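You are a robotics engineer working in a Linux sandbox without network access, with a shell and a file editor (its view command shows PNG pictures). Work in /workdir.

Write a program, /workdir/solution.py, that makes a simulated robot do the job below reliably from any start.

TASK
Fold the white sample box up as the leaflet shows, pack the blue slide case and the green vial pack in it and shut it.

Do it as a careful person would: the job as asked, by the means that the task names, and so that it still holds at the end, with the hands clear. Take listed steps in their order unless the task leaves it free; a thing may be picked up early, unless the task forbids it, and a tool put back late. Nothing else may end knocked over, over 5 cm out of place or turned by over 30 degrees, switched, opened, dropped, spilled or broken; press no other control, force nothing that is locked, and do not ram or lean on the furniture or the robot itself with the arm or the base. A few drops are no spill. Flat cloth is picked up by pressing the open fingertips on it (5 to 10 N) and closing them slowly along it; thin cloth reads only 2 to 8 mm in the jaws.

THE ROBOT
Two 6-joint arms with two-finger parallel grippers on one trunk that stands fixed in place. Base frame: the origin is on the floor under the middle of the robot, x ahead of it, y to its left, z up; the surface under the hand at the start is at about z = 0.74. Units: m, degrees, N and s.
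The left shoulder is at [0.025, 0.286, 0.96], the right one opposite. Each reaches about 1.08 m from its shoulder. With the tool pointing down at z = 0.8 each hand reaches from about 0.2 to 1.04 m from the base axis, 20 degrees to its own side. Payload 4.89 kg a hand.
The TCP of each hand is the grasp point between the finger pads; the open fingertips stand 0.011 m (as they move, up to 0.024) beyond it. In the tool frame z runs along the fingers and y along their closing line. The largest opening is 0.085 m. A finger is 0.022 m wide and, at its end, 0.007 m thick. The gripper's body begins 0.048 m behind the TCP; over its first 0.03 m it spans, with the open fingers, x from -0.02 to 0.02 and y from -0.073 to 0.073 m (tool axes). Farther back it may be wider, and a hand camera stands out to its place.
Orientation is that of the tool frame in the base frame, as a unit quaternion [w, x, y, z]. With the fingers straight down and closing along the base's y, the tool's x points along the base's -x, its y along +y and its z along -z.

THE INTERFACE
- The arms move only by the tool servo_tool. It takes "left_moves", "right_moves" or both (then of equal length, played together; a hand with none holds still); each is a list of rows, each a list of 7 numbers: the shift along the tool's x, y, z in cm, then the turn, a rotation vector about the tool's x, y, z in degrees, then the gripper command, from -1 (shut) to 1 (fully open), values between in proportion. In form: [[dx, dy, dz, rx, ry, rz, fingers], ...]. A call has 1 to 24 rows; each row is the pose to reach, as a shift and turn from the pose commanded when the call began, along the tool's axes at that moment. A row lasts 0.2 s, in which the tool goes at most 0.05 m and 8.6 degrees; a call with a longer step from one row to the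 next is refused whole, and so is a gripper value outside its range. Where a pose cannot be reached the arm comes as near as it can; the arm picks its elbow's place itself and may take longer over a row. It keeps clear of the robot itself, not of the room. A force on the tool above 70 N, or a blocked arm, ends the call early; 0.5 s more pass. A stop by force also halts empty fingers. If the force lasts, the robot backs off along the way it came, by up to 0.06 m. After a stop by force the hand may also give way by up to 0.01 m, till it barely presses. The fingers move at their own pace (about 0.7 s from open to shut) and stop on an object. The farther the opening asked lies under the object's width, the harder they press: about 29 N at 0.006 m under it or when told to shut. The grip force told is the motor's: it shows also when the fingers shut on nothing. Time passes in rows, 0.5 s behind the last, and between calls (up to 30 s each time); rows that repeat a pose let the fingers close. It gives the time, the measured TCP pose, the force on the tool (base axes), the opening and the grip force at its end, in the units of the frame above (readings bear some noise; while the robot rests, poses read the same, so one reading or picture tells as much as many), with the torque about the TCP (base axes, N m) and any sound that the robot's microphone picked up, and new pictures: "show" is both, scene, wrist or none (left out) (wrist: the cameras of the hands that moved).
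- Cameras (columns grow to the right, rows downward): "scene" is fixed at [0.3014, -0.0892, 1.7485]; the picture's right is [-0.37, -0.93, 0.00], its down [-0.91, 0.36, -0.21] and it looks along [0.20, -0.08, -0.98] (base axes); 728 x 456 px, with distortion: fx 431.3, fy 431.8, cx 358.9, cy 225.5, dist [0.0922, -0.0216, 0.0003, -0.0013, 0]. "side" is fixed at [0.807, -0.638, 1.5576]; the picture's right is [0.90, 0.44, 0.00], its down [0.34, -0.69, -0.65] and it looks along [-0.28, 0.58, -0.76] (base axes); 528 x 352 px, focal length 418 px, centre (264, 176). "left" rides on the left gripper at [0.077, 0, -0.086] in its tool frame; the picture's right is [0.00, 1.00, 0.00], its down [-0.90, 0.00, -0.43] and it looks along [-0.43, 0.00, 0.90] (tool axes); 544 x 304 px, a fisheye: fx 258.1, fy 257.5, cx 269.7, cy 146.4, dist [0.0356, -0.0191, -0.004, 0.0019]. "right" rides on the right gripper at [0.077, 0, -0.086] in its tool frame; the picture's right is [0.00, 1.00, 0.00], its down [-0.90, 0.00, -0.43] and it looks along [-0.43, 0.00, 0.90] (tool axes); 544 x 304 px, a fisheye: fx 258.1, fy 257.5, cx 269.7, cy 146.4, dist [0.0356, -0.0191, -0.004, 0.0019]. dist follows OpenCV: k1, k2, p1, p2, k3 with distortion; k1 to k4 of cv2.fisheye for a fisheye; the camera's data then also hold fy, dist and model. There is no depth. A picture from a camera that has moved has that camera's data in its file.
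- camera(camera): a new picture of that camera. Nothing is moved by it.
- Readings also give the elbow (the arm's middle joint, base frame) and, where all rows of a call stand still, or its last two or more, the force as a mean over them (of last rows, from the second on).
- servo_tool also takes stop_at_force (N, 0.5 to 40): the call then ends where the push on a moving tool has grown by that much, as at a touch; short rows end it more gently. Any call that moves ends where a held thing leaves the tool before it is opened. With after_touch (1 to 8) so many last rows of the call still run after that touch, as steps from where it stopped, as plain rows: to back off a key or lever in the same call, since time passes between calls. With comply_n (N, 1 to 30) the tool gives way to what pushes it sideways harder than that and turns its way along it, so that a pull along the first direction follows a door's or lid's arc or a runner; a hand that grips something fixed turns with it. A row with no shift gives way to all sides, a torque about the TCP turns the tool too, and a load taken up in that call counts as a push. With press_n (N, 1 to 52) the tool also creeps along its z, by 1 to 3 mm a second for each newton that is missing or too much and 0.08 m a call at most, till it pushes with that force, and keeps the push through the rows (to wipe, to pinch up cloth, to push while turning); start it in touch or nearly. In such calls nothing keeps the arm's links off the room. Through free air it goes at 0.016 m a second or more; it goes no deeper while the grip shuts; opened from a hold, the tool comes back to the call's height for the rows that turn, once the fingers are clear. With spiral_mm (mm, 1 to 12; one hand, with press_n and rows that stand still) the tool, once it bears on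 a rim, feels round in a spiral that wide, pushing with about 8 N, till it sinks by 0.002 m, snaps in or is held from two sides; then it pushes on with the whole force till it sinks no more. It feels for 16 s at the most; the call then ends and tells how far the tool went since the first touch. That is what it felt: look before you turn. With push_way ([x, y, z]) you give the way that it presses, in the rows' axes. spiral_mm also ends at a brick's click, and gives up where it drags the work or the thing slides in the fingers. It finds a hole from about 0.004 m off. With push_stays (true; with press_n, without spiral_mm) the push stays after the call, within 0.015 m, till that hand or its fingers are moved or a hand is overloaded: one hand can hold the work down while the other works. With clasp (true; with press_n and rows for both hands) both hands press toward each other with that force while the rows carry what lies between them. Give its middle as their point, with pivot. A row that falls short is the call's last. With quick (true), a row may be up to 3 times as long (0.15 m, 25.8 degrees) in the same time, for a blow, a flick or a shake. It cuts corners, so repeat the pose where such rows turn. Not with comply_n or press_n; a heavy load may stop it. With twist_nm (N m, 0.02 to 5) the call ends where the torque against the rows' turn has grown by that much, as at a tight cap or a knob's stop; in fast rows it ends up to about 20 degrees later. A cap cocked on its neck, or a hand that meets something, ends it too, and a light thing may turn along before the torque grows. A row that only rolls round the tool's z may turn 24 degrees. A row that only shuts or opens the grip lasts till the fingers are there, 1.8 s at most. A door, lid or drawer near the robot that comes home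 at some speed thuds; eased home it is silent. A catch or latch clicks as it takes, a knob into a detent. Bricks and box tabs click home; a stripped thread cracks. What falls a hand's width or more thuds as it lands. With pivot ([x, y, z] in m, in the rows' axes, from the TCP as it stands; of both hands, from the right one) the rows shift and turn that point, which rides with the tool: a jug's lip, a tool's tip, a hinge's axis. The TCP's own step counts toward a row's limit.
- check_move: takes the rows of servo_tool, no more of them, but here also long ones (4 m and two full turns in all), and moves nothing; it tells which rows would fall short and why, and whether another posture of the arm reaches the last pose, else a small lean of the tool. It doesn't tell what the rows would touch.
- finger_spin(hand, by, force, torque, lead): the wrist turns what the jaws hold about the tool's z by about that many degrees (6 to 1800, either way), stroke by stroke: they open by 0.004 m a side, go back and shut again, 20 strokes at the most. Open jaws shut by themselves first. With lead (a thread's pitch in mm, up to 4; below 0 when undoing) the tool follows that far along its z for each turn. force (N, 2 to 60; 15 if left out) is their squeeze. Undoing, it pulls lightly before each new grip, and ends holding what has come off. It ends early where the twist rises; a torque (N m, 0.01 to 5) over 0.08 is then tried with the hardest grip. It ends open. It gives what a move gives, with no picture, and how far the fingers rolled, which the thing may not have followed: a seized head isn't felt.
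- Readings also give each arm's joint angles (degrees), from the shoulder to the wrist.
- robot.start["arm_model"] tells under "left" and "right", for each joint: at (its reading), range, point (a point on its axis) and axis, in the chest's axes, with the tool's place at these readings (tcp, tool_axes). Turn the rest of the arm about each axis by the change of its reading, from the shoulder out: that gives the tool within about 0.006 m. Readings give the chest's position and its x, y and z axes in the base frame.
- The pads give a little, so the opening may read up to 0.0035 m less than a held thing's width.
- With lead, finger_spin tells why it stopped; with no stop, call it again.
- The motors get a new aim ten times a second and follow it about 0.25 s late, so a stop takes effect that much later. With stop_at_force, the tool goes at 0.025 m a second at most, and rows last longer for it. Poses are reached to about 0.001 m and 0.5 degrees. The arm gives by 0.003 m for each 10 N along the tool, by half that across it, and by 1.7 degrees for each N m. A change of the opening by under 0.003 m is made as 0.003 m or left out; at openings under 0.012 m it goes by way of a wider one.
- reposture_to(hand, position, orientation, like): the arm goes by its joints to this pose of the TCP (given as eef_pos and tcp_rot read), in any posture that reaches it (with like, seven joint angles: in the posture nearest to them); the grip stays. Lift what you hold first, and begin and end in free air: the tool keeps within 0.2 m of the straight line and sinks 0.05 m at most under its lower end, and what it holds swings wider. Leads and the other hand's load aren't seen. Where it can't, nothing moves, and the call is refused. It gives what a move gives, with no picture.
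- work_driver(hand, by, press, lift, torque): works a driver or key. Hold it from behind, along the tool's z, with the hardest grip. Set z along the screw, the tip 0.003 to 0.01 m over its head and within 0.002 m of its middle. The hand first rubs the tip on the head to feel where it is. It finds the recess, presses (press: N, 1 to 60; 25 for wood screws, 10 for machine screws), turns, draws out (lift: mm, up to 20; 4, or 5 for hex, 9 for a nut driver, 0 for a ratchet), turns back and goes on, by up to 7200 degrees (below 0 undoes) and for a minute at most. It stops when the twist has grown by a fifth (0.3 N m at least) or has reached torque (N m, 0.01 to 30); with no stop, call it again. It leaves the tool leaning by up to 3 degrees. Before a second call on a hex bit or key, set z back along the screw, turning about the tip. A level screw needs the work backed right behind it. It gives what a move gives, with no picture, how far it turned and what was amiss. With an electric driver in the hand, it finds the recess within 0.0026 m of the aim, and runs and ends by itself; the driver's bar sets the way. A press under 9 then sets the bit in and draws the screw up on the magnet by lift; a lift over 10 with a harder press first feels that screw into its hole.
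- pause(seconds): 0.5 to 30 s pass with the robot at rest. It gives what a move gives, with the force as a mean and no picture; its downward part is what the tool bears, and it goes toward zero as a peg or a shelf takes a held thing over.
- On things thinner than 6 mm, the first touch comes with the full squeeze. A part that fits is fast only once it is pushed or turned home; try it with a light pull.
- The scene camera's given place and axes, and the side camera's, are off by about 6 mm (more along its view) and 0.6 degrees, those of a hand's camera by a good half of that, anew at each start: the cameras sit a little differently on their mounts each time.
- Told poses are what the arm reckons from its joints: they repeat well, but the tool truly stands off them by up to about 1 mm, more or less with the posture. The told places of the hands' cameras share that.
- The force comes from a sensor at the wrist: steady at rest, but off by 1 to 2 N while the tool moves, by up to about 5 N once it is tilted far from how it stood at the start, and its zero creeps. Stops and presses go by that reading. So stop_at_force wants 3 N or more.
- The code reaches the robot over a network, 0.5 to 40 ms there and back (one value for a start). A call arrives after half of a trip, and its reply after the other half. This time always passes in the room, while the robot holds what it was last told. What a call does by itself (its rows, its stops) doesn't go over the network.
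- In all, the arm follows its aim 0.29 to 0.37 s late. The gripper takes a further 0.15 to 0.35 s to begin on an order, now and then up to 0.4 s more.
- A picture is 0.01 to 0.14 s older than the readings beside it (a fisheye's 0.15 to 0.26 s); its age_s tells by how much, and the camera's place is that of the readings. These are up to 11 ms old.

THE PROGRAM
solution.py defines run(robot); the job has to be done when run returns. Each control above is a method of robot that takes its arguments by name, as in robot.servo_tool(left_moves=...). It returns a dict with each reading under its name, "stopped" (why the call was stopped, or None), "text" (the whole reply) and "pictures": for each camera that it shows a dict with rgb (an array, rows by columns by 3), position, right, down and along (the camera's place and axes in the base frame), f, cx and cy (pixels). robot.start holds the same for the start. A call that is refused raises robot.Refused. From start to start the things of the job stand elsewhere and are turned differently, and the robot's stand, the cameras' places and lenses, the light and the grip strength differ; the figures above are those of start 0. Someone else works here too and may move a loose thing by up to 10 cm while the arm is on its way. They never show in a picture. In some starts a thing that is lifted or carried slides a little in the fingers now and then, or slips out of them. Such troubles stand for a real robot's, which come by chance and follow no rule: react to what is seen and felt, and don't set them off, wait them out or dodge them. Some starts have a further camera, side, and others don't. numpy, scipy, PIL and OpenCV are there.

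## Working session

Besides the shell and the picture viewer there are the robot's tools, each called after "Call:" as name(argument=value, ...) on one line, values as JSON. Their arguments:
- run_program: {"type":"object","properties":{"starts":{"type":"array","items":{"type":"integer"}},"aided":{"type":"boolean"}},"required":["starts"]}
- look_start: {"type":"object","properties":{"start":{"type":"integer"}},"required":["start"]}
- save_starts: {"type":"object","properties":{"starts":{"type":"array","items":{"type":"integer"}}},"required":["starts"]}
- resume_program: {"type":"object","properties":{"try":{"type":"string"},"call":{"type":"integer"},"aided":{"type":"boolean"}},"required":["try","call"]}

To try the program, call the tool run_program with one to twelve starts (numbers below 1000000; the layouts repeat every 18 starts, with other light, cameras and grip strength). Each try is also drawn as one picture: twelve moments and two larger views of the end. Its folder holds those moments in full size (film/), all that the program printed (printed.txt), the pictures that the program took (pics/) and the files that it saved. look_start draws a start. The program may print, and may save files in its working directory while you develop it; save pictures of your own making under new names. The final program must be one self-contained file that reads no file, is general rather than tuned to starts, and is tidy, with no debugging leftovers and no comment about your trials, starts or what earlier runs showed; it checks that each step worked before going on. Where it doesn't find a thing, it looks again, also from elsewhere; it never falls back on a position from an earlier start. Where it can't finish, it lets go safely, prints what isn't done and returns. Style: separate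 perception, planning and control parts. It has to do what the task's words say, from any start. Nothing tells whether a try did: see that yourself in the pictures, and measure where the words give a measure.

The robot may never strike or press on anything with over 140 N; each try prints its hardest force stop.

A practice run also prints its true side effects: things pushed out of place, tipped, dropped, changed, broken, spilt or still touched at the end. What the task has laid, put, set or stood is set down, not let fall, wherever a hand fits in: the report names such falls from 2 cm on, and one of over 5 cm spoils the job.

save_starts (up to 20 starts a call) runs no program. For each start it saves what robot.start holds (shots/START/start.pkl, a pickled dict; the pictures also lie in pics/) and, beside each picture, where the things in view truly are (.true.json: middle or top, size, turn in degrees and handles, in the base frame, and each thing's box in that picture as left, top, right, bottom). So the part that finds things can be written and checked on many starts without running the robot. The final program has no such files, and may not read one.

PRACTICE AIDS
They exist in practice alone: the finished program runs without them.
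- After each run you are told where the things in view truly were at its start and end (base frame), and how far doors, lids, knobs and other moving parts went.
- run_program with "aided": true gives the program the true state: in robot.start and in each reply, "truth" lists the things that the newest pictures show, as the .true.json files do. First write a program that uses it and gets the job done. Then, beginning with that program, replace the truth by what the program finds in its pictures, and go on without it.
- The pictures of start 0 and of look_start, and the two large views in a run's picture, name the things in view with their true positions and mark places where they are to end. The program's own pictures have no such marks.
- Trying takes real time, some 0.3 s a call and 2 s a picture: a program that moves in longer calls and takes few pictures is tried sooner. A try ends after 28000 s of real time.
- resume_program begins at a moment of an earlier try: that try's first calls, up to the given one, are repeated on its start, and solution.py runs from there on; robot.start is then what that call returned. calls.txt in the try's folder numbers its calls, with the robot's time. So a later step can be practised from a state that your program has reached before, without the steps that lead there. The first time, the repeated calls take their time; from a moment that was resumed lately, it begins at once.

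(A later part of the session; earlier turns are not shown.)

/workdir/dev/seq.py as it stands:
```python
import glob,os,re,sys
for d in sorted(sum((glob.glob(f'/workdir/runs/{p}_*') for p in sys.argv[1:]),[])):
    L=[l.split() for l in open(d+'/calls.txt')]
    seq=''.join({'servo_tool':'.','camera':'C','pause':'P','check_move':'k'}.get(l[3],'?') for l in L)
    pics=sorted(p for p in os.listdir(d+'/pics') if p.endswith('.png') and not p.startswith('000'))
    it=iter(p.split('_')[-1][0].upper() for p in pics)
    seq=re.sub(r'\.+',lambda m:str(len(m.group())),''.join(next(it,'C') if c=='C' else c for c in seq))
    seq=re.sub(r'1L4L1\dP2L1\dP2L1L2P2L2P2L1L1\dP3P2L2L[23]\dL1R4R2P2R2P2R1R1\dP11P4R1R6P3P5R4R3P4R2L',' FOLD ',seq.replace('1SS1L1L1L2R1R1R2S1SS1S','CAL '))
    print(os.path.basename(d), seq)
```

Call:
run_program(starts=[41409,41410,41411,41412,41413,41414,41415,41416,41417])

```text
start 41409: the program ran to its end; ended at 672 s after 335 calls; force stops 0; side effects: none; picture: runs/078_start41409/film.png
truly, at the start (base frame, m): white sample box middle [0.599, -0.193, 0.741], turned 101.0 degrees; blue slide case middle [0.624, 0.234, 0.749], turned -110.0 degrees; white sample box inside top [0.598, -0.193, 0.743], turned 101.0 degrees; green vial pack middle [0.501, -0.417, 0.749], turned -129.0 degrees; white sample box left back ear middle [0.526, -0.314, 0.741], turned to 0.0 degrees (shut 90.0, open 0.0); white sample box right side middle [0.579, -0.089, 0.741], turned to -0.0 degrees (shut 90.0, open 0.0); white sample box left side middle [0.619, -0.297, 0.741], turned to -0.0 degrees (shut 90.0, open 0.0); white sample box left lid wing middle [0.432, -0.322, 0.741], turned to 0.0 degrees (shut 90.0, open 0.0); white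 sample box right front ear middle [0.675, -0.071, 0.741], turned to -0.0 degrees (shut 90.0, open 0.0); white sample box right back ear middle [0.486, -0.107, 0.741], turned to 0.0 degrees (shut 90.0, open 0.0); white sample box left front ear middle [0.715, -0.278, 0.741], turned to -0.0 degrees (shut 90.0, open 0.0); white sample box back wall middle [0.505, -0.211, 0.741], turned to -0.0 degrees (shut 90.0, open 0.0); white sample box right lid wing middle [0.395, -0.135, 0.741], turned to 0.0 degrees (shut 90.0, open 0.0); white sample box front wall middle [0.693, -0.175, 0.741], turned to -0.0 degrees (shut 90.0, open 0.0); white sample box lid middle [0.416, -0.228, 0.741], turned to -0.0 degrees (shut 90.0, open 0.0); white sample box wall top middle [0.72, -0.169, 0.741], turned to -0.0 degrees (shut 90.0, open 0.0)
truly, at the end (base frame, m): white sample box middle [0.548, 0.018, 0.741], turned 179.0 degrees; blue slide case middle [0.511, 0.014, 0.752], turned -90.0 degrees; white sample box inside top [0.548, 0.017, 0.743], turned 179.0 degrees; green vial pack middle [0.575, 0.015, 0.752], turned -91.0 degrees
truly, parts that move: white sample box left back ear turns from 90 (shut) to 0 (open) degrees: 0 at the start, -0.4 to 163.2 on the way, 89.4 at the end; white sample box right side turns from 90 (shut) to 0 (open) degrees: -0 at the start, -0.1 to 133.2 on the way, 89.5 at the end; white sample box left side turns from 90 (shut) to 0 (open) degrees: -0 at the start, -0 to 134.4 on the way, 89.5 at the end; white sample box left lid wing turns from 90 (shut) to 0 (open) degrees: 0 at the start, 0 to 150.3 on the way, 87.7 at the end; white sample box right front ear turns from 90 (shut) to 0 (open) degrees: -0 at the start, -0 to 150.6 on the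 way, 89.6 at the end; white sample box right back ear turns from 90 (shut) to 0 (open) degrees: 0 at the start, -0.2 to 165 on the way, 89.4 at the end; white sample box left front ear turns from 90 (shut) to 0 (open) degrees: -0 at the start, -0.4 to 154.9 on the way, 89.6 at the end; white sample box back wall turns from 90 (shut) to 0 (open) degrees: -0 at the start, -1.5 to 90.7 on the way, 87.4 at the end
The box is folded, packed and shut.

start 41410: the program ran to its end; ended at 640 s after 338 calls; force stops 0; side effects: none; picture: runs/078_start41410/film.png
truly, at the start (base frame, m): white sample box middle [0.484, -0.017, 0.741], turned -99.0 degrees; blue slide case middle [0.555, 0.286, 0.749], turned 113.0 degrees; white sample box inside top [0.486, -0.017, 0.743], turned -99.0 degrees; green vial pack middle [0.468, -0.258, 0.749], turned 156.0 degrees; white sample box right back ear middle [0.562, -0.135, 0.741], turned to 0.0 degrees (shut 90.0, open 0.0); white sample box right side middle [0.468, -0.121, 0.741], turned to -0.0 degrees (shut 90.0, open 0.0); white sample box left side middle [0.5, 0.088, 0.741], turned to -0.0 degrees (shut 90.0, open 0.0); white sample box right lid wing middle [0.657, -0.139, 0.741], turned to 0.0 degrees (shut 90.0, open 0.0); white sample box left back ear middle [0.594, 0.073, 0.741], turned to 0.0 degrees (shut 90.0, open 0.0); white sample box left front ear middle [0.403, 0.102, 0.741], turned to -0.0 degrees (shut 90.0, open 0.0); white sample box right front ear middle [0.372, -0.107, 0.741], turned to -0.0 degrees (shut 90.0, open 0.0); white sample box back wall middle [0.579, -0.031, 0.741], turned to -0.0 degrees (shut 90.0, open 0.0); white sample box left lid wing middle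 [0.685, 0.049, 0.741], turned to 0.0 degrees (shut 90.0, open 0.0); white sample box lid middle [0.668, -0.045, 0.741], turned to 0.0 degrees (shut 90.0, open 0.0); white sample box front wall middle [0.389, -0.002, 0.741], turned to -0.0 degrees (shut 90.0, open 0.0); white sample box wall top middle [0.362, 0.002, 0.741], turned to -0.0 degrees (shut 90.0, open 0.0)
truly, at the end (base frame, m): white sample box middle [0.546, 0.015, 0.741], turned -180.0 degrees; blue slide case middle [0.509, 0.018, 0.752], turned 90.0 degrees; white sample box inside top [0.546, 0.014, 0.743], turned -180.0 degrees; green vial pack middle [0.572, 0.015, 0.752], turned 90.0 degrees
truly, parts that move: white sample box right back ear turns from 90 (shut) to 0 (open) degrees: 0 at the start, -0.3 to 162.3 on the way, 89.4 at the end; white sample box right side turns from 90 (shut) to 0 (open) degrees: -0 at the start, -0.1 to 133.6 on the way, 89.5 at the end; white sample box left side turns from 90 (shut) to 0 (open) degrees: -0 at the start, -0.1 to 135.3 on the way, 89.5 at the end; white sample box right lid wing turns from 90 (shut) to 0 (open) degrees: 0 at the start, 0 to 152.1 on the way, 88.2 at the end; white sample box left back ear turns from 90 (shut) to 0 (open) degrees: 0 at the start, -1.9 to 163.7 on the way, 89.4 at the end; white sample box left front ear turns from 90 (shut) to 0 (open) degrees: -0 at the start, -2 to 154 on the way, 89.6 at the end; white sample box right front ear turns from 90 (shut) to 0 (open) degrees: -0 at the start, -0 to 153.8 on the way, 89.6 at the end; white sample box back wall turns from 90 (shut) to 0 (open) degrees: -0 at the start, -1.2 to 90.7 on the way, 87.4 at the end
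The box is folded, packed and shut.

start 41411: the program ran to its end; ended at 643 s after 323 calls; force stops 0; side effects: none; picture: runs/078_start41411/film.png
truly, at the start (base frame, m): white sample box middle [0.448, 0.009, 0.741], turned -98.0 degrees; blue slide case middle [0.478, 0.272, 0.749], turned -42.0 degrees; white sample box inside top [0.449, 0.008, 0.743], turned -98.0 degrees; green vial pack middle [0.348, -0.232, 0.749], turned 99.0 degrees; white sample box left back ear middle [0.556, 0.1, 0.741], turned to 0.0 degrees (shut 90.0, open 0.0); white sample box left side middle [0.462, 0.113, 0.741], turned to -0.0 degrees (shut 90.0, open 0.0); white sample box left lid wing middle [0.648, 0.078, 0.741], turned to 0.0 degrees (shut 90.0, open 0.0); white sample box right back ear middle [0.528, -0.109, 0.741], turned to 0.0 degrees (shut 90.0, open 0.0); white sample box right lid wing middle [0.623, -0.111, 0.741], turned to 0.0 degrees (shut 90.0, open 0.0); white sample box left front ear middle [0.365, 0.126, 0.741], turned to -0.0 degrees (shut 90.0, open 0.0); white sample box back wall middle [0.543, -0.004, 0.741], turned to -0.0 degrees (shut 90.0, open 0.0); white sample box right side middle [0.434, -0.096, 0.741], turned to -0.0 degrees (shut 90.0, open 0.0); white sample box lid middle [0.632, -0.016, 0.741], turned to -0.0 degrees (shut 90.0, open 0.0); white sample box front wall middle [0.353, 0.021, 0.741], turned to -0.0 degrees (shut 90.0, open 0.0); white sample box lid flap middle [0.717, -0.028, 0.741], turned to 0.0 degrees (shut 90.0, open 0.0); white sample box wall top middle [0.326, 0.025, 0.741], turned to -0.0 degrees (shut 90.0, open 0.0)
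truly, at the end (base frame, m): white sample box middle [0.545, 0.016, 0.741], turned -180.0 degrees; blue slide case middle [0.508, 0.018, 0.752], turned -91.0 degrees; white sample box inside top [0.545, 0.014, 0.743], turned -180.0 degrees; green vial pack middle [0.57, 0.019, 0.752], turned 90.0 degrees
truly, parts that move: white sample box left back ear turns from 90 (shut) to 0 (open) degrees: 0 at the start, -0.5 to 164 on the way, 89.4 at the end; white sample box left side turns from 90 (shut) to 0 (open) degrees: -0 at the start, -0.1 to 134.4 on the way, 89.5 at the end; white sample box left lid wing turns from 90 (shut) to 0 (open) degrees: 0 at the start, 0 to 150.6 on the way, 87.7 at the end; white sample box right back ear turns from 90 (shut) to 0 (open) degrees: 0 at the start, -0.2 to 163.4 on the way, 89.4 at the end; white sample box right lid wing turns from 90 (shut) to 0 (open) degrees: 0 at the start, 0 to 154.9 on the way, 89.7 at the end; white sample box left front ear turns from 90 (shut) to 0 (open) degrees: -0 at the start, -0.6 to 153.4 on the way, 89.6 at the end; white sample box back wall turns from 90 (shut) to 0 (open) degrees: -0 at the start, -1.4 to 90.7 on the way, 87.4 at the end; white sample box right side turns from 90 (shut) to 0 (open) degrees: -0 at the start, -0.1 to 133.1 on the way, 89.5 at the end
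The box is folded, packed and shut.

start 41412: the program ran to its end; ended at 611 s after 301 calls; force stops 0; side effects: none; picture: runs/078_start41412/film.png
truly, at the start (base frame, m): white sample box middle [0.444, -0.048, 0.741], turned -132.0 degrees; blue slide case middle [0.358, 0.222, 0.749], turned 143.0 degrees; white sample box inside top [0.445, -0.049, 0.743], turned -132.0 degrees; green vial pack middle [0.394, -0.34, 0.749], turned -83.0 degrees; white sample box left side middle [0.515, 0.03, 0.741], turned to -0.0 degrees (shut 90.0, open 0.0); white sample box left front ear middle [0.443, 0.096, 0.741], turned to -0.0 degrees (shut 90.0, open 0.0); white sample box left back ear middle [0.585, -0.034, 0.741], turned to 0.0 degrees (shut 90.0, open 0.0); white sample box lid flap middle [0.645, -0.231, 0.741], turned to 0.0 degrees (shut 90.0, open 0.0); white sample box front wall middle [0.373, 0.016, 0.741], turned to -0.0 degrees (shut 90.0, open 0.0); white sample box wall top middle [0.353, 0.035, 0.741], turned to -0.0 degrees (shut 90.0, open 0.0); white sample box back wall middle [0.515, -0.112, 0.741], turned to -0.0 degrees (shut 90.0, open 0.0); white sample box right lid wing middle [0.52, -0.246, 0.741], turned to 0.0 degrees (shut 90.0, open 0.0); white sample box inner wall middle [0.333, 0.053, 0.741], turned to 0.0 degrees (shut 90.0, open 0.0); white sample box left lid wing middle [0.648, -0.105, 0.741], turned to 0.0 degrees (shut 90.0, open 0.0); white sample box lid middle [0.582, -0.173, 0.741], turned to 0.0 degrees (shut 90.0, open 0.0); white sample box right side middle [0.373, -0.126, 0.741], turned to -0.0 degrees (shut 90.0, open 0.0)
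truly, at the end (base frame, m): white sample box middle [0.548, 0.015, 0.741], turned 180.0 degrees; blue slide case middle [0.515, 0.017, 0.752], turned 90.0 degrees; white sample box inside top [0.548, 0.013, 0.743], turned 180.0 degrees; green vial pack middle [0.576, 0.014, 0.752], turned -90.0 degrees
truly, parts that move: white sample box left side turns from 90 (shut) to 0 (open) degrees: -0 at the start, -0.1 to 134.4 on the way, 89.5 at the end; white sample box left front ear turns from 90 (shut) to 0 (open) degrees: -0 at the start, -0.4 to 155.3 on the way, 89.6 at the end; white sample box left back ear turns from 90 (shut) to 0 (open) degrees: 0 at the start, -0.4 to 164.7 on the way, 89.4 at the end; white sample box lid flap turns from 90 (shut) to 0 (open) degrees: 0 at the start, -7.4 to 103.9 on the way, 86.7 at the end; white sample box front wall turns from 90 (shut) to 0 (open) degrees: -0 at the start, -0.1 to 90.8 on the way, 89.4 at the end; white sample box wall top turns from 90 (shut) to 0 (open) degrees: -0 at the start, -0 to 95.4 on the way, 92.6 at the end; white sample box back wall turns from 90 (shut) to 0 (open) degrees: -0 at the start, -0.7 to 90.7 on the way, 87.3 at the end; white sample box right lid wing turns from 90 (shut) to 0 (open) degrees: 0 at the start, 0 to 153.2 on the way, 89 at the end
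The box is folded, packed and shut.

start 41413: the program ran to its end; ended at 637 s after 320 calls; force stops 0; side effects: none; picture: runs/078_start41413/film.png
truly, at the start (base frame, m): white sample box middle [0.573, 0.031, 0.741], turned -149.0 degrees; blue slide case middle [0.556, 0.298, 0.749], turned 164.0 degrees; white sample box inside top [0.574, 0.03, 0.743], turned -149.0 degrees; green vial pack middle [0.494, -0.305, 0.749], turned 109.0 degrees; white sample box right lid wing middle [0.59, -0.18, 0.741], turned to 0.0 degrees (shut 90.0, open 0.0); white sample box lid flap middle [0.714, -0.201, 0.741], turned to 0.0 degrees (shut 90.0, open 0.0); white sample box lid middle [0.669, -0.128, 0.741], turned to 0.0 degrees (shut 90.0, open 0.0); white sample box right back ear middle [0.532, -0.105, 0.741], turned to 0.0 degrees (shut 90.0, open 0.0); white sample box left front ear middle [0.612, 0.169, 0.741], turned to -0.0 degrees (shut 90.0, open 0.0); white sample box back wall middle [0.622, -0.051, 0.741], turned to -0.0 degrees (shut 90.0, open 0.0); white sample box left lid wing middle [0.752, -0.081, 0.741], turned to 0.0 degrees (shut 90.0, open 0.0); white sample box left side middle [0.663, 0.086, 0.741], turned to -0.0 degrees (shut 90.0, open 0.0); white sample box inner wall middle [0.495, 0.16, 0.741], turned to 0.0 degrees (shut 90.0, open 0.0); white sample box right side middle [0.482, -0.024, 0.741], turned to -0.0 degrees (shut 90.0, open 0.0); white sample box wall top middle [0.509, 0.136, 0.741], turned to -0.0 degrees (shut 90.0, open 0.0); white sample box left back ear middle [0.712, 0.005, 0.741], turned to 0.0 degrees (shut 90.0, open 0.0)
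truly, at the end (base frame, m): white sample box middle [0.562, 0.018, 0.741], turned 179.0 degrees; blue slide case middle [0.525, 0.02, 0.752], turned 89.0 degrees; white sample box inside top [0.562, 0.016, 0.743], turned 179.0 degrees; green vial pack middle [0.588, 0.02, 0.752], turned 90.0 degrees
truly, parts that move: white sample box right lid wing turns from 90 (shut) to 0 (open) degrees: 0 at the start, 0 to 152 on the way, 88.3 at the end; white sample box lid flap turns from 90 (shut) to 0 (open) degrees: 0 at the start, -7.4 to 103.9 on the way, 86.9 at the end; white sample box lid turns from 90 (shut) to 0 (open) degrees: 0 at the start, -0.2 to 92.7 on the way, 92.7 at the end; white sample box right back ear turns from 90 (shut) to 0 (open) degrees: 0 at the start, -0.1 to 166.5 on the way, 89.4 at the end; white sample box left front ear turns from 90 (shut) to 0 (open) degrees: -0 at the start, -0 to 152.9 on the way, 89.6 at the end; white sample box back wall turns from 90 (shut) to 0 (open) degrees: -0 at the start, -0.7 to 90.7 on the way, 87.3 at the end; white sample box left lid wing turns from 90 (shut) to 0 (open) degrees: 0 at the start, 0 to 154.1 on the way, 88.8 at the end; white sample box left side turns from 90 (shut) to 0 (open) degrees: -0 at the start, -0.1 to 133.8 on the way, 89.5 at the end
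The box is folded, packed and shut.

start 41414: the program ran to its end; ended at 653 s after 334 calls; force stops 0; side effects: none; picture: runs/078_start41414/film.png
truly, at the start (base frame, m): white sample box middle [0.421, -0.004, 0.741], turned -93.0 degrees; blue slide case middle [0.436, 0.27, 0.749], turned 121.0 degrees; white sample box inside top [0.422, -0.004, 0.743], turned -93.0 degrees; green vial pack middle [0.404, -0.219, 0.749], turned -103.0 degrees; white sample box left back ear middle [0.52, 0.097, 0.741], turned to 0.0 degrees (shut 90.0, open 0.0); white sample box left lid wing middle [0.614, 0.083, 0.741], turned to 0.0 degrees (shut 90.0, open 0.0); white sample box left side middle [0.425, 0.102, 0.741], turned to -0.0 degrees (shut 90.0, open 0.0); white sample box right lid wing middle [0.605, -0.107, 0.741], turned to 0.0 degrees (shut 90.0, open 0.0); white sample box left front ear middle [0.328, 0.106, 0.741], turned to -0.0 degrees (shut 90.0, open 0.0); box leaflet middle [0.895, -0.101, 0.873], turned -80.0 degrees; white sample box right back ear middle [0.511, -0.113, 0.741], turned to 0.0 degrees (shut 90.0, open 0.0); white sample box back wall middle [0.516, -0.008, 0.741], turned to -0.0 degrees (shut 90.0, open 0.0); white sample box lid middle [0.607, -0.012, 0.741], turned to -0.0 degrees (shut 90.0, open 0.0); white sample box lid flap middle [0.692, -0.016, 0.741], turned to 0.0 degrees (shut 90.0, open 0.0); white sample box right side middle [0.416, -0.109, 0.741], turned to -0.0 degrees (shut 90.0, open 0.0)
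truly, at the end (base frame, m): white sample box middle [0.549, 0.018, 0.741], turned 179.0 degrees; blue slide case middle [0.514, 0.021, 0.752], turned 89.0 degrees; white sample box inside top [0.549, 0.016, 0.743], turned 179.0 degrees; green vial pack middle [0.575, 0.013, 0.752], turned -91.0 degrees
truly, parts that move: white sample box left back ear turns from 90 (shut) to 0 (open) degrees: 0 at the start, -0.9 to 165.9 on the way, 89.4 at the end; white sample box left lid wing turns from 90 (shut) to 0 (open) degrees: 0 at the start, 0 to 152.6 on the way, 88.6 at the end; white sample box left side turns from 90 (shut) to 0 (open) degrees: -0 at the start, -0 to 134.7 on the way, 89.5 at the end; white sample box right lid wing turns from 90 (shut) to 0 (open) degrees: 0 at the start, 0 to 151.1 on the way, 87.9 at the end; white sample box left front ear turns from 90 (shut) to 0 (open) degrees: -0 at the start, -0.9 to 153.3 on the way, 89.6 at the end; white sample box right back ear turns from 90 (shut) to 0 (open) degrees: 0 at the start, -0.1 to 162.9 on the way, 89.4 at the end; white sample box back wall turns from 90 (shut) to 0 (open) degrees: -0 at the start, -1.4 to 90.7 on the way, 87.4 at the end; white sample box lid turns from 90 (shut) to 0 (open) degrees: -0 at the start, -0.4 to 93.4 on the way, 93.4 at the end
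The box is folded, packed and shut.

start 41415: the program ran to its end; ended at 626 s after 319 calls; force stops 0; side effects: none; picture: runs/078_start41415/film.png
truly, at the start (base frame, m): white sample box middle [0.517, 0.046, 0.741], turned -121.0 degrees; blue slide case middle [0.443, 0.277, 0.749], turned 47.0 degrees; white sample box inside top [0.519, 0.046, 0.743], turned -121.0 degrees; green vial pack middle [0.419, -0.228, 0.749], turned 138.0 degrees; white sample box left side middle [0.572, 0.137, 0.741], turned to -0.0 degrees (shut 90.0, open 0.0); white sample box right lid wing middle [0.63, -0.133, 0.741], turned to 0.0 degrees (shut 90.0, open 0.0); white sample box left front ear middle [0.488, 0.187, 0.741], turned to -0.0 degrees (shut 90.0, open 0.0); white sample box lid flap middle [0.75, -0.094, 0.741], turned to 0.0 degrees (shut 90.0, open 0.0); white sample box left back ear middle [0.653, 0.087, 0.741], turned to 0.0 degrees (shut 90.0, open 0.0); white sample box lid middle [0.677, -0.05, 0.741], turned to -0.0 degrees (shut 90.0, open 0.0); white sample box right back ear middle [0.544, -0.093, 0.741], turned to 0.0 degrees (shut 90.0, open 0.0); white sample box front wall middle [0.435, 0.096, 0.741], turned to -0.0 degrees (shut 90.0, open 0.0); white sample box wall top middle [0.412, 0.11, 0.741], turned to -0.0 degrees (shut 90.0, open 0.0); white sample box inner wall middle [0.389, 0.124, 0.741], turned to 0.0 degrees (shut 90.0, open 0.0); white sample box back wall middle [0.599, -0.003, 0.741], turned to -0.0 degrees (shut 90.0, open 0.0); white sample box left lid wing middle [0.728, 0.03, 0.741], turned to 0.0 degrees (shut 90.0, open 0.0)
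truly, at the end (base frame, m): white sample box middle [0.548, 0.02, 0.741], turned -180.0 degrees; blue slide case middle [0.512, 0.014, 0.752], turned 90.0 degrees; white sample box inside top [0.548, 0.018, 0.743], turned -180.0 degrees; green vial pack middle [0.575, 0.02, 0.752], turned 91.0 degrees
truly, parts that move: white sample box left side turns from 90 (shut) to 0 (open) degrees: -0 at the start, -0.1 to 134.9 on the way, 89.5 at the end; white sample box right lid wing turns from 90 (shut) to 0 (open) degrees: 0 at the start, 0 to 153.6 on the way, 89.1 at the end; white sample box left front ear turns from 90 (shut) to 0 (open) degrees: -0 at the start, -1.3 to 154 on the way, 89.6 at the end; white sample box lid flap turns from 90 (shut) to 0 (open) degrees: 0 at the start, -7.4 to 102.9 on the way, 86.5 at the end; white sample box left back ear turns from 90 (shut) to 0 (open) degrees: 0 at the start, -1.3 to 163.6 on the way, 89.4 at the end; white sample box lid turns from 90 (shut) to 0 (open) degrees: -0 at the start, -0.4 to 93.1 on the way, 93.1 at the end; white sample box right back ear turns from 90 (shut) to 0 (open) degrees: 0 at the start, -0.4 to 163.3 on the way, 89.4 at the end; white sample box front wall turns from 90 (shut) to 0 (open) degrees: -0 at the start, -0.2 to 90.7 on the way, 89.4 at the end
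The box is folded, packed and shut.

start 41416: the program ran to its end; ended at 611 s after 307 calls; force stops 0; side effects: none; picture: runs/078_start41416/film.png
truly, at the start (base frame, m): white sample box middle [0.435, 0.02, 0.741], turned -179.0 degrees; blue slide case middle [0.359, 0.304, 0.749], turned -116.0 degrees; white sample box inside top [0.435, 0.018, 0.743], turned -179.0 degrees; green vial pack middle [0.33, -0.343, 0.749], turned -102.0 degrees; white sample box left front ear middle [0.538, 0.119, 0.741], turned to -0.0 degrees (shut 90.0, open 0.0); white sample box left lid wing middle [0.534, -0.167, 0.741], turned to 0.0 degrees (shut 90.0, open 0.0); white sample box inner wall middle [0.431, 0.17, 0.741], turned to 0.0 degrees (shut 90.0, open 0.0); white sample box wall top middle [0.432, 0.143, 0.741], turned to -0.0 degrees (shut 90.0, open 0.0); white sample box front wall middle [0.433, 0.116, 0.741], turned to -0.0 degrees (shut 90.0, open 0.0); white sample box left back ear middle [0.542, -0.073, 0.741], turned to 0.0 degrees (shut 90.0, open 0.0); white sample box left side middle [0.54, 0.022, 0.741], turned to -0.0 degrees (shut 90.0, open 0.0); white sample box lid flap middle [0.44, -0.252, 0.741], turned to 0.0 degrees (shut 90.0, open 0.0); white sample box lid middle [0.438, -0.166, 0.741], turned to 0.0 degrees (shut 90.0, open 0.0); box leaflet middle [0.799, 0.065, 0.873], turned -76.0 degrees; white sample box right front ear middle [0.327, 0.115, 0.741], turned to -0.0 degrees (shut 90.0, open 0.0); white sample box back wall middle [0.437, -0.076, 0.741], turned to -0.0 degrees (shut 90.0, open 0.0)
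truly, at the end (base frame, m): white sample box middle [0.438, 0.022, 0.741], turned -180.0 degrees; blue slide case middle [0.402, 0.016, 0.752], turned -89.0 degrees; white sample box inside top [0.438, 0.021, 0.743], turned -180.0 degrees; green vial pack middle [0.464, 0.02, 0.752], turned -90.0 degrees
truly, parts that move: white sample box left front ear turns from 90 (shut) to 0 (open) degrees: -0 at the start, -1.7 to 154.2 on the way, 89.6 at the end; white sample box left lid wing turns from 90 (shut) to 0 (open) degrees: 0 at the start, 0 to 152.6 on the way, 88.5 at the end; white sample box inner wall turns from 90 (shut) to 0 (open) degrees: 0 at the start, 0 to 124.2 on the way, 86.4 at the end; white sample box wall top turns from 90 (shut) to 0 (open) degrees: -0 at the start, -0 to 95.8 on the way, 92.7 at the end; white sample box front wall turns from 90 (shut) to 0 (open) degrees: -0 at the start, -0.1 to 90.9 on the way, 89.4 at the end; white sample box left back ear turns from 90 (shut) to 0 (open) degrees: 0 at the start, -1.7 to 162.3 on the way, 89.4 at the end; white sample box left side turns from 90 (shut) to 0 (open) degrees: -0 at the start, -0 to 135.2 on the way, 89.5 at the end; white sample box lid flap turns from 90 (shut) to 0 (open) degrees: 0 at the start, -7.6 to 103.2 on the way, 86.8 at the end
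The box is folded, packed and shut.

start 41417: the program ran to its end; ended at 649 s after 336 calls; force stops 0; side effects: none; picture: runs/078_start41417/film.png
truly, at the start (base frame, m): white sample box middle [0.56, 0.009, 0.741], turned -146.0 degrees; blue slide case middle [0.528, 0.273, 0.749], turned -155.0 degrees; white sample box inside top [0.561, 0.008, 0.743], turned -146.0 degrees; green vial pack middle [0.445, -0.277, 0.749], turned -122.0 degrees; white sample box right lid wing middle [0.587, -0.201, 0.741], turned to 0.0 degrees (shut 90.0, open 0.0); white sample box lid flap middle [0.712, -0.216, 0.741], turned to 0.0 degrees (shut 90.0, open 0.0); white sample box right back ear middle [0.525, -0.128, 0.741], turned to 0.0 degrees (shut 90.0, open 0.0); white sample box lid middle [0.664, -0.145, 0.741], turned to 0.0 degrees (shut 90.0, open 0.0); white sample box left front ear middle [0.593, 0.149, 0.741], turned to -0.0 degrees (shut 90.0, open 0.0); white sample box back wall middle [0.613, -0.07, 0.741], turned to -0.0 degrees (shut 90.0, open 0.0); white sample box left side middle [0.648, 0.068, 0.741], turned to -0.0 degrees (shut 90.0, open 0.0); white sample box left lid wing middle [0.744, -0.095, 0.741], turned to 0.0 degrees (shut 90.0, open 0.0); white sample box right side middle [0.472, -0.049, 0.741], turned to -0.0 degrees (shut 90.0, open 0.0); white sample box inner wall middle [0.476, 0.134, 0.741], turned to 0.0 degrees (shut 90.0, open 0.0); white sample box wall top middle [0.491, 0.112, 0.741], turned to -0.0 degrees (shut 90.0, open 0.0); white sample box front wall middle [0.506, 0.089, 0.741], turned to -0.0 degrees (shut 90.0, open 0.0)
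truly, at the end (base frame, m): white sample box middle [0.564, 0.015, 0.741], turned 180.0 degrees; blue slide case middle [0.527, 0.008, 0.752], turned -89.0 degrees; white sample box inside top [0.564, 0.013, 0.743], turned 180.0 degrees; green vial pack middle [0.59, 0.009, 0.752], turned -90.0 degrees
truly, parts that move: white sample box right lid wing turns from 90 (shut) to 0 (open) degrees: 0 at the start, 0 to 152.6 on the way, 88.6 at the end; white sample box lid flap turns from 90 (shut) to 0 (open) degrees: 0 at the start, -6.8 to 103.1 on the way, 86.7 at the end; white sample box right back ear turns from 90 (shut) to 0 (open) degrees: 0 at the start, 0 to 161.8 on the way, 89.4 at the end; white sample box lid turns from 90 (shut) to 0 (open) degrees: 0 at the start, -0.4 to 92.9 on the way, 92.9 at the end; white sample box left front ear turns from 90 (shut) to 0 (open) degrees: -0 at the start, -1.2 to 154.1 on the way, 89.6 at the end; white sample box back wall turns from 90 (shut) to 0 (open) degrees: -0 at the start, -1.1 to 90.7 on the way, 87.3 at the end; white sample box left side turns from 90 (shut) to 0 (open) degrees: -0 at the start, -0.1 to 134.8 on the way, 89.5 at the end; white sample box left lid wing turns from 90 (shut) to 0 (open) degrees: 0 at the start, 0 to 148.8 on the way, 87.7 at the end
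The box is folded, packed and shut.
```

```bash
cd /workdir && python3 dev/seq.py 077 078; cmp solution.py bak/solution_v4.py && echo same; python3 - <<'E'
from PIL import Image
import glob,os
ds=sorted(glob.glob('runs/077_*'))+sorted(glob.glob('runs/078_*'))
M=Image.new('RGB',(6*240,6*170))
for i,d in enumerate(ds):
    f=sorted(p for p in glob.glob(d+'/pics/*_right.png'))[-1]
    M.paste(Image.open(f).convert('RGB').crop((150,20,450,232)).resize((240,170)),((i%6)*240,(i//6)*340))
    M.paste(Image.open(d+'/film.png').convert('RGB').crop((0,600,640,1000)).resize((240,170)),((i%6)*240,(i//6)*340+170))
M.save('dev/ends077.png')
E
```

```text
077_start41400 CAL k2L4L6Sk2R4R6S13S FOLD 1Sk2L4LL6L1Sk2R4RR7L1L17P5R1
077_start41401 CAL k2R4R6S11S FOLD 1Sk2L4LL6L1Sk2R4RR7L1L17P5R1
077_start41402 CAL k2L4L6Sk2R4R6S11S FOLD 1Sk2L4LL6L1Sk2R4RR7L1L17P5R1
077_start41403 CAL k2L4L6Sk2R4R6S13S FOLD 1Sk2L4LL6L1Sk2R4RR7L1L17P5R1
077_start41404 CAL k2R4R6S13S FOLD 1Sk2L4LL6L1Sk2R4RR7L1L17P5R1
077_start41405 CAL k2L4L6Sk2R4R6S10S12S FOLD 1Sk2L4LL6L1Sk2R4RR7L1L17P5R1
077_start41406 CAL k2L4L6Sk2R4R6S10S12S FOLD 1Sk2L4LL6L1Sk2R4RR7L1L17P5R1
077_start41407 CAL k2R4R6S9S FOLD 1Sk2L20S1L1Sk2L4LL6L1Sk2R4RR7L1L17P5R1
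077_start41408 CAL k2R4R6S10S9S FOLD 1Sk2L1L1L4LL6L1Sk2R4RR7L1L17P5R1
078_start41409 CAL k2L4L6Sk2R4R6S13S FOLD 1Sk2L4LL6L1Sk2R4RR7L1L17P5R1
078_start41410 CAL k2L4L6Sk2R4R6S13S FOLD 1Sk2L4LL6L1Sk2R4RR7L1L17P5R1
078_start41411 CAL k2L4L6S13S FOLD 1Sk2L4LL6L1Sk2R4RR7L1L17P5R1
078_start41412 CAL 11S FOLD 1Sk2L4LL6L1Sk2R4RR7L1L17P5R1
078_start41413 CAL k2R4R6S13S FOLD 1Sk2L4LL6L1Sk2R4RR7L1L17P5R1
078_start41414 CAL k2L4L6Sk2R4R6S10S FOLD 1Sk2L4LL6L1Sk2R4RR7L1L17P5R1
078_start41415 CAL k2R4R6S13S FOLD 1Sk2L4LL6L1Sk2R4RR7L1L17P5R1
078_start41416 CAL k2R4R6S FOLD 1Sk2L4LL6L1Sk2R4RR7L1L17P5R1
078_start41417 CAL k2L4L6Sk2R4R6S13S FOLD 1Sk2L4LL6L1Sk2R4RR7L1L17P5R1
same
```

View /workdir/dev/ends077.png

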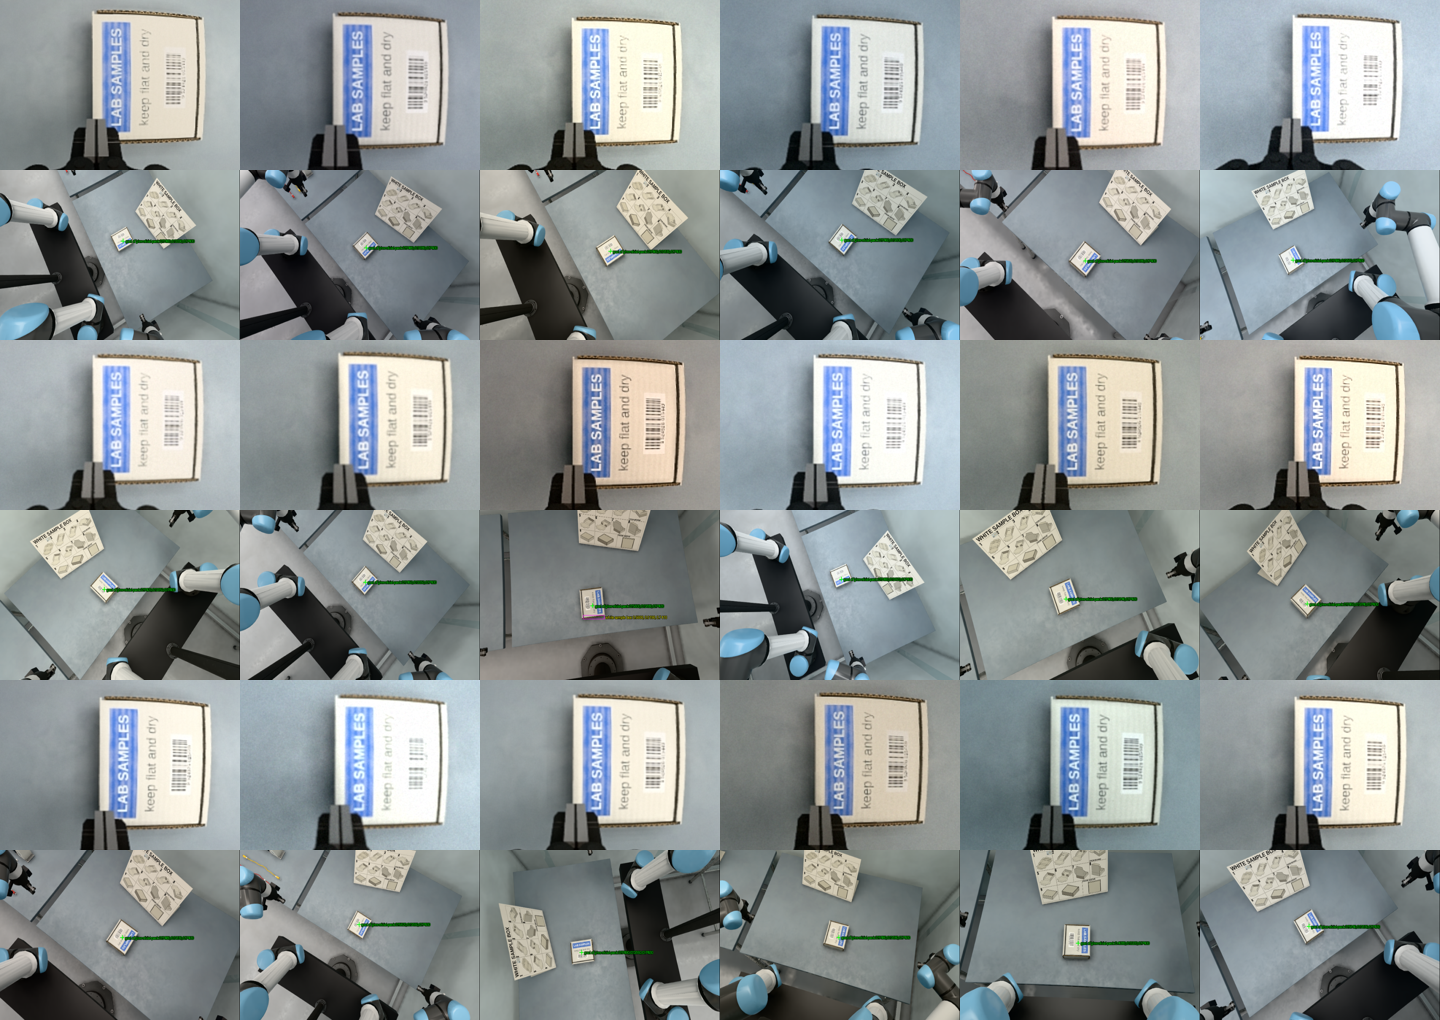

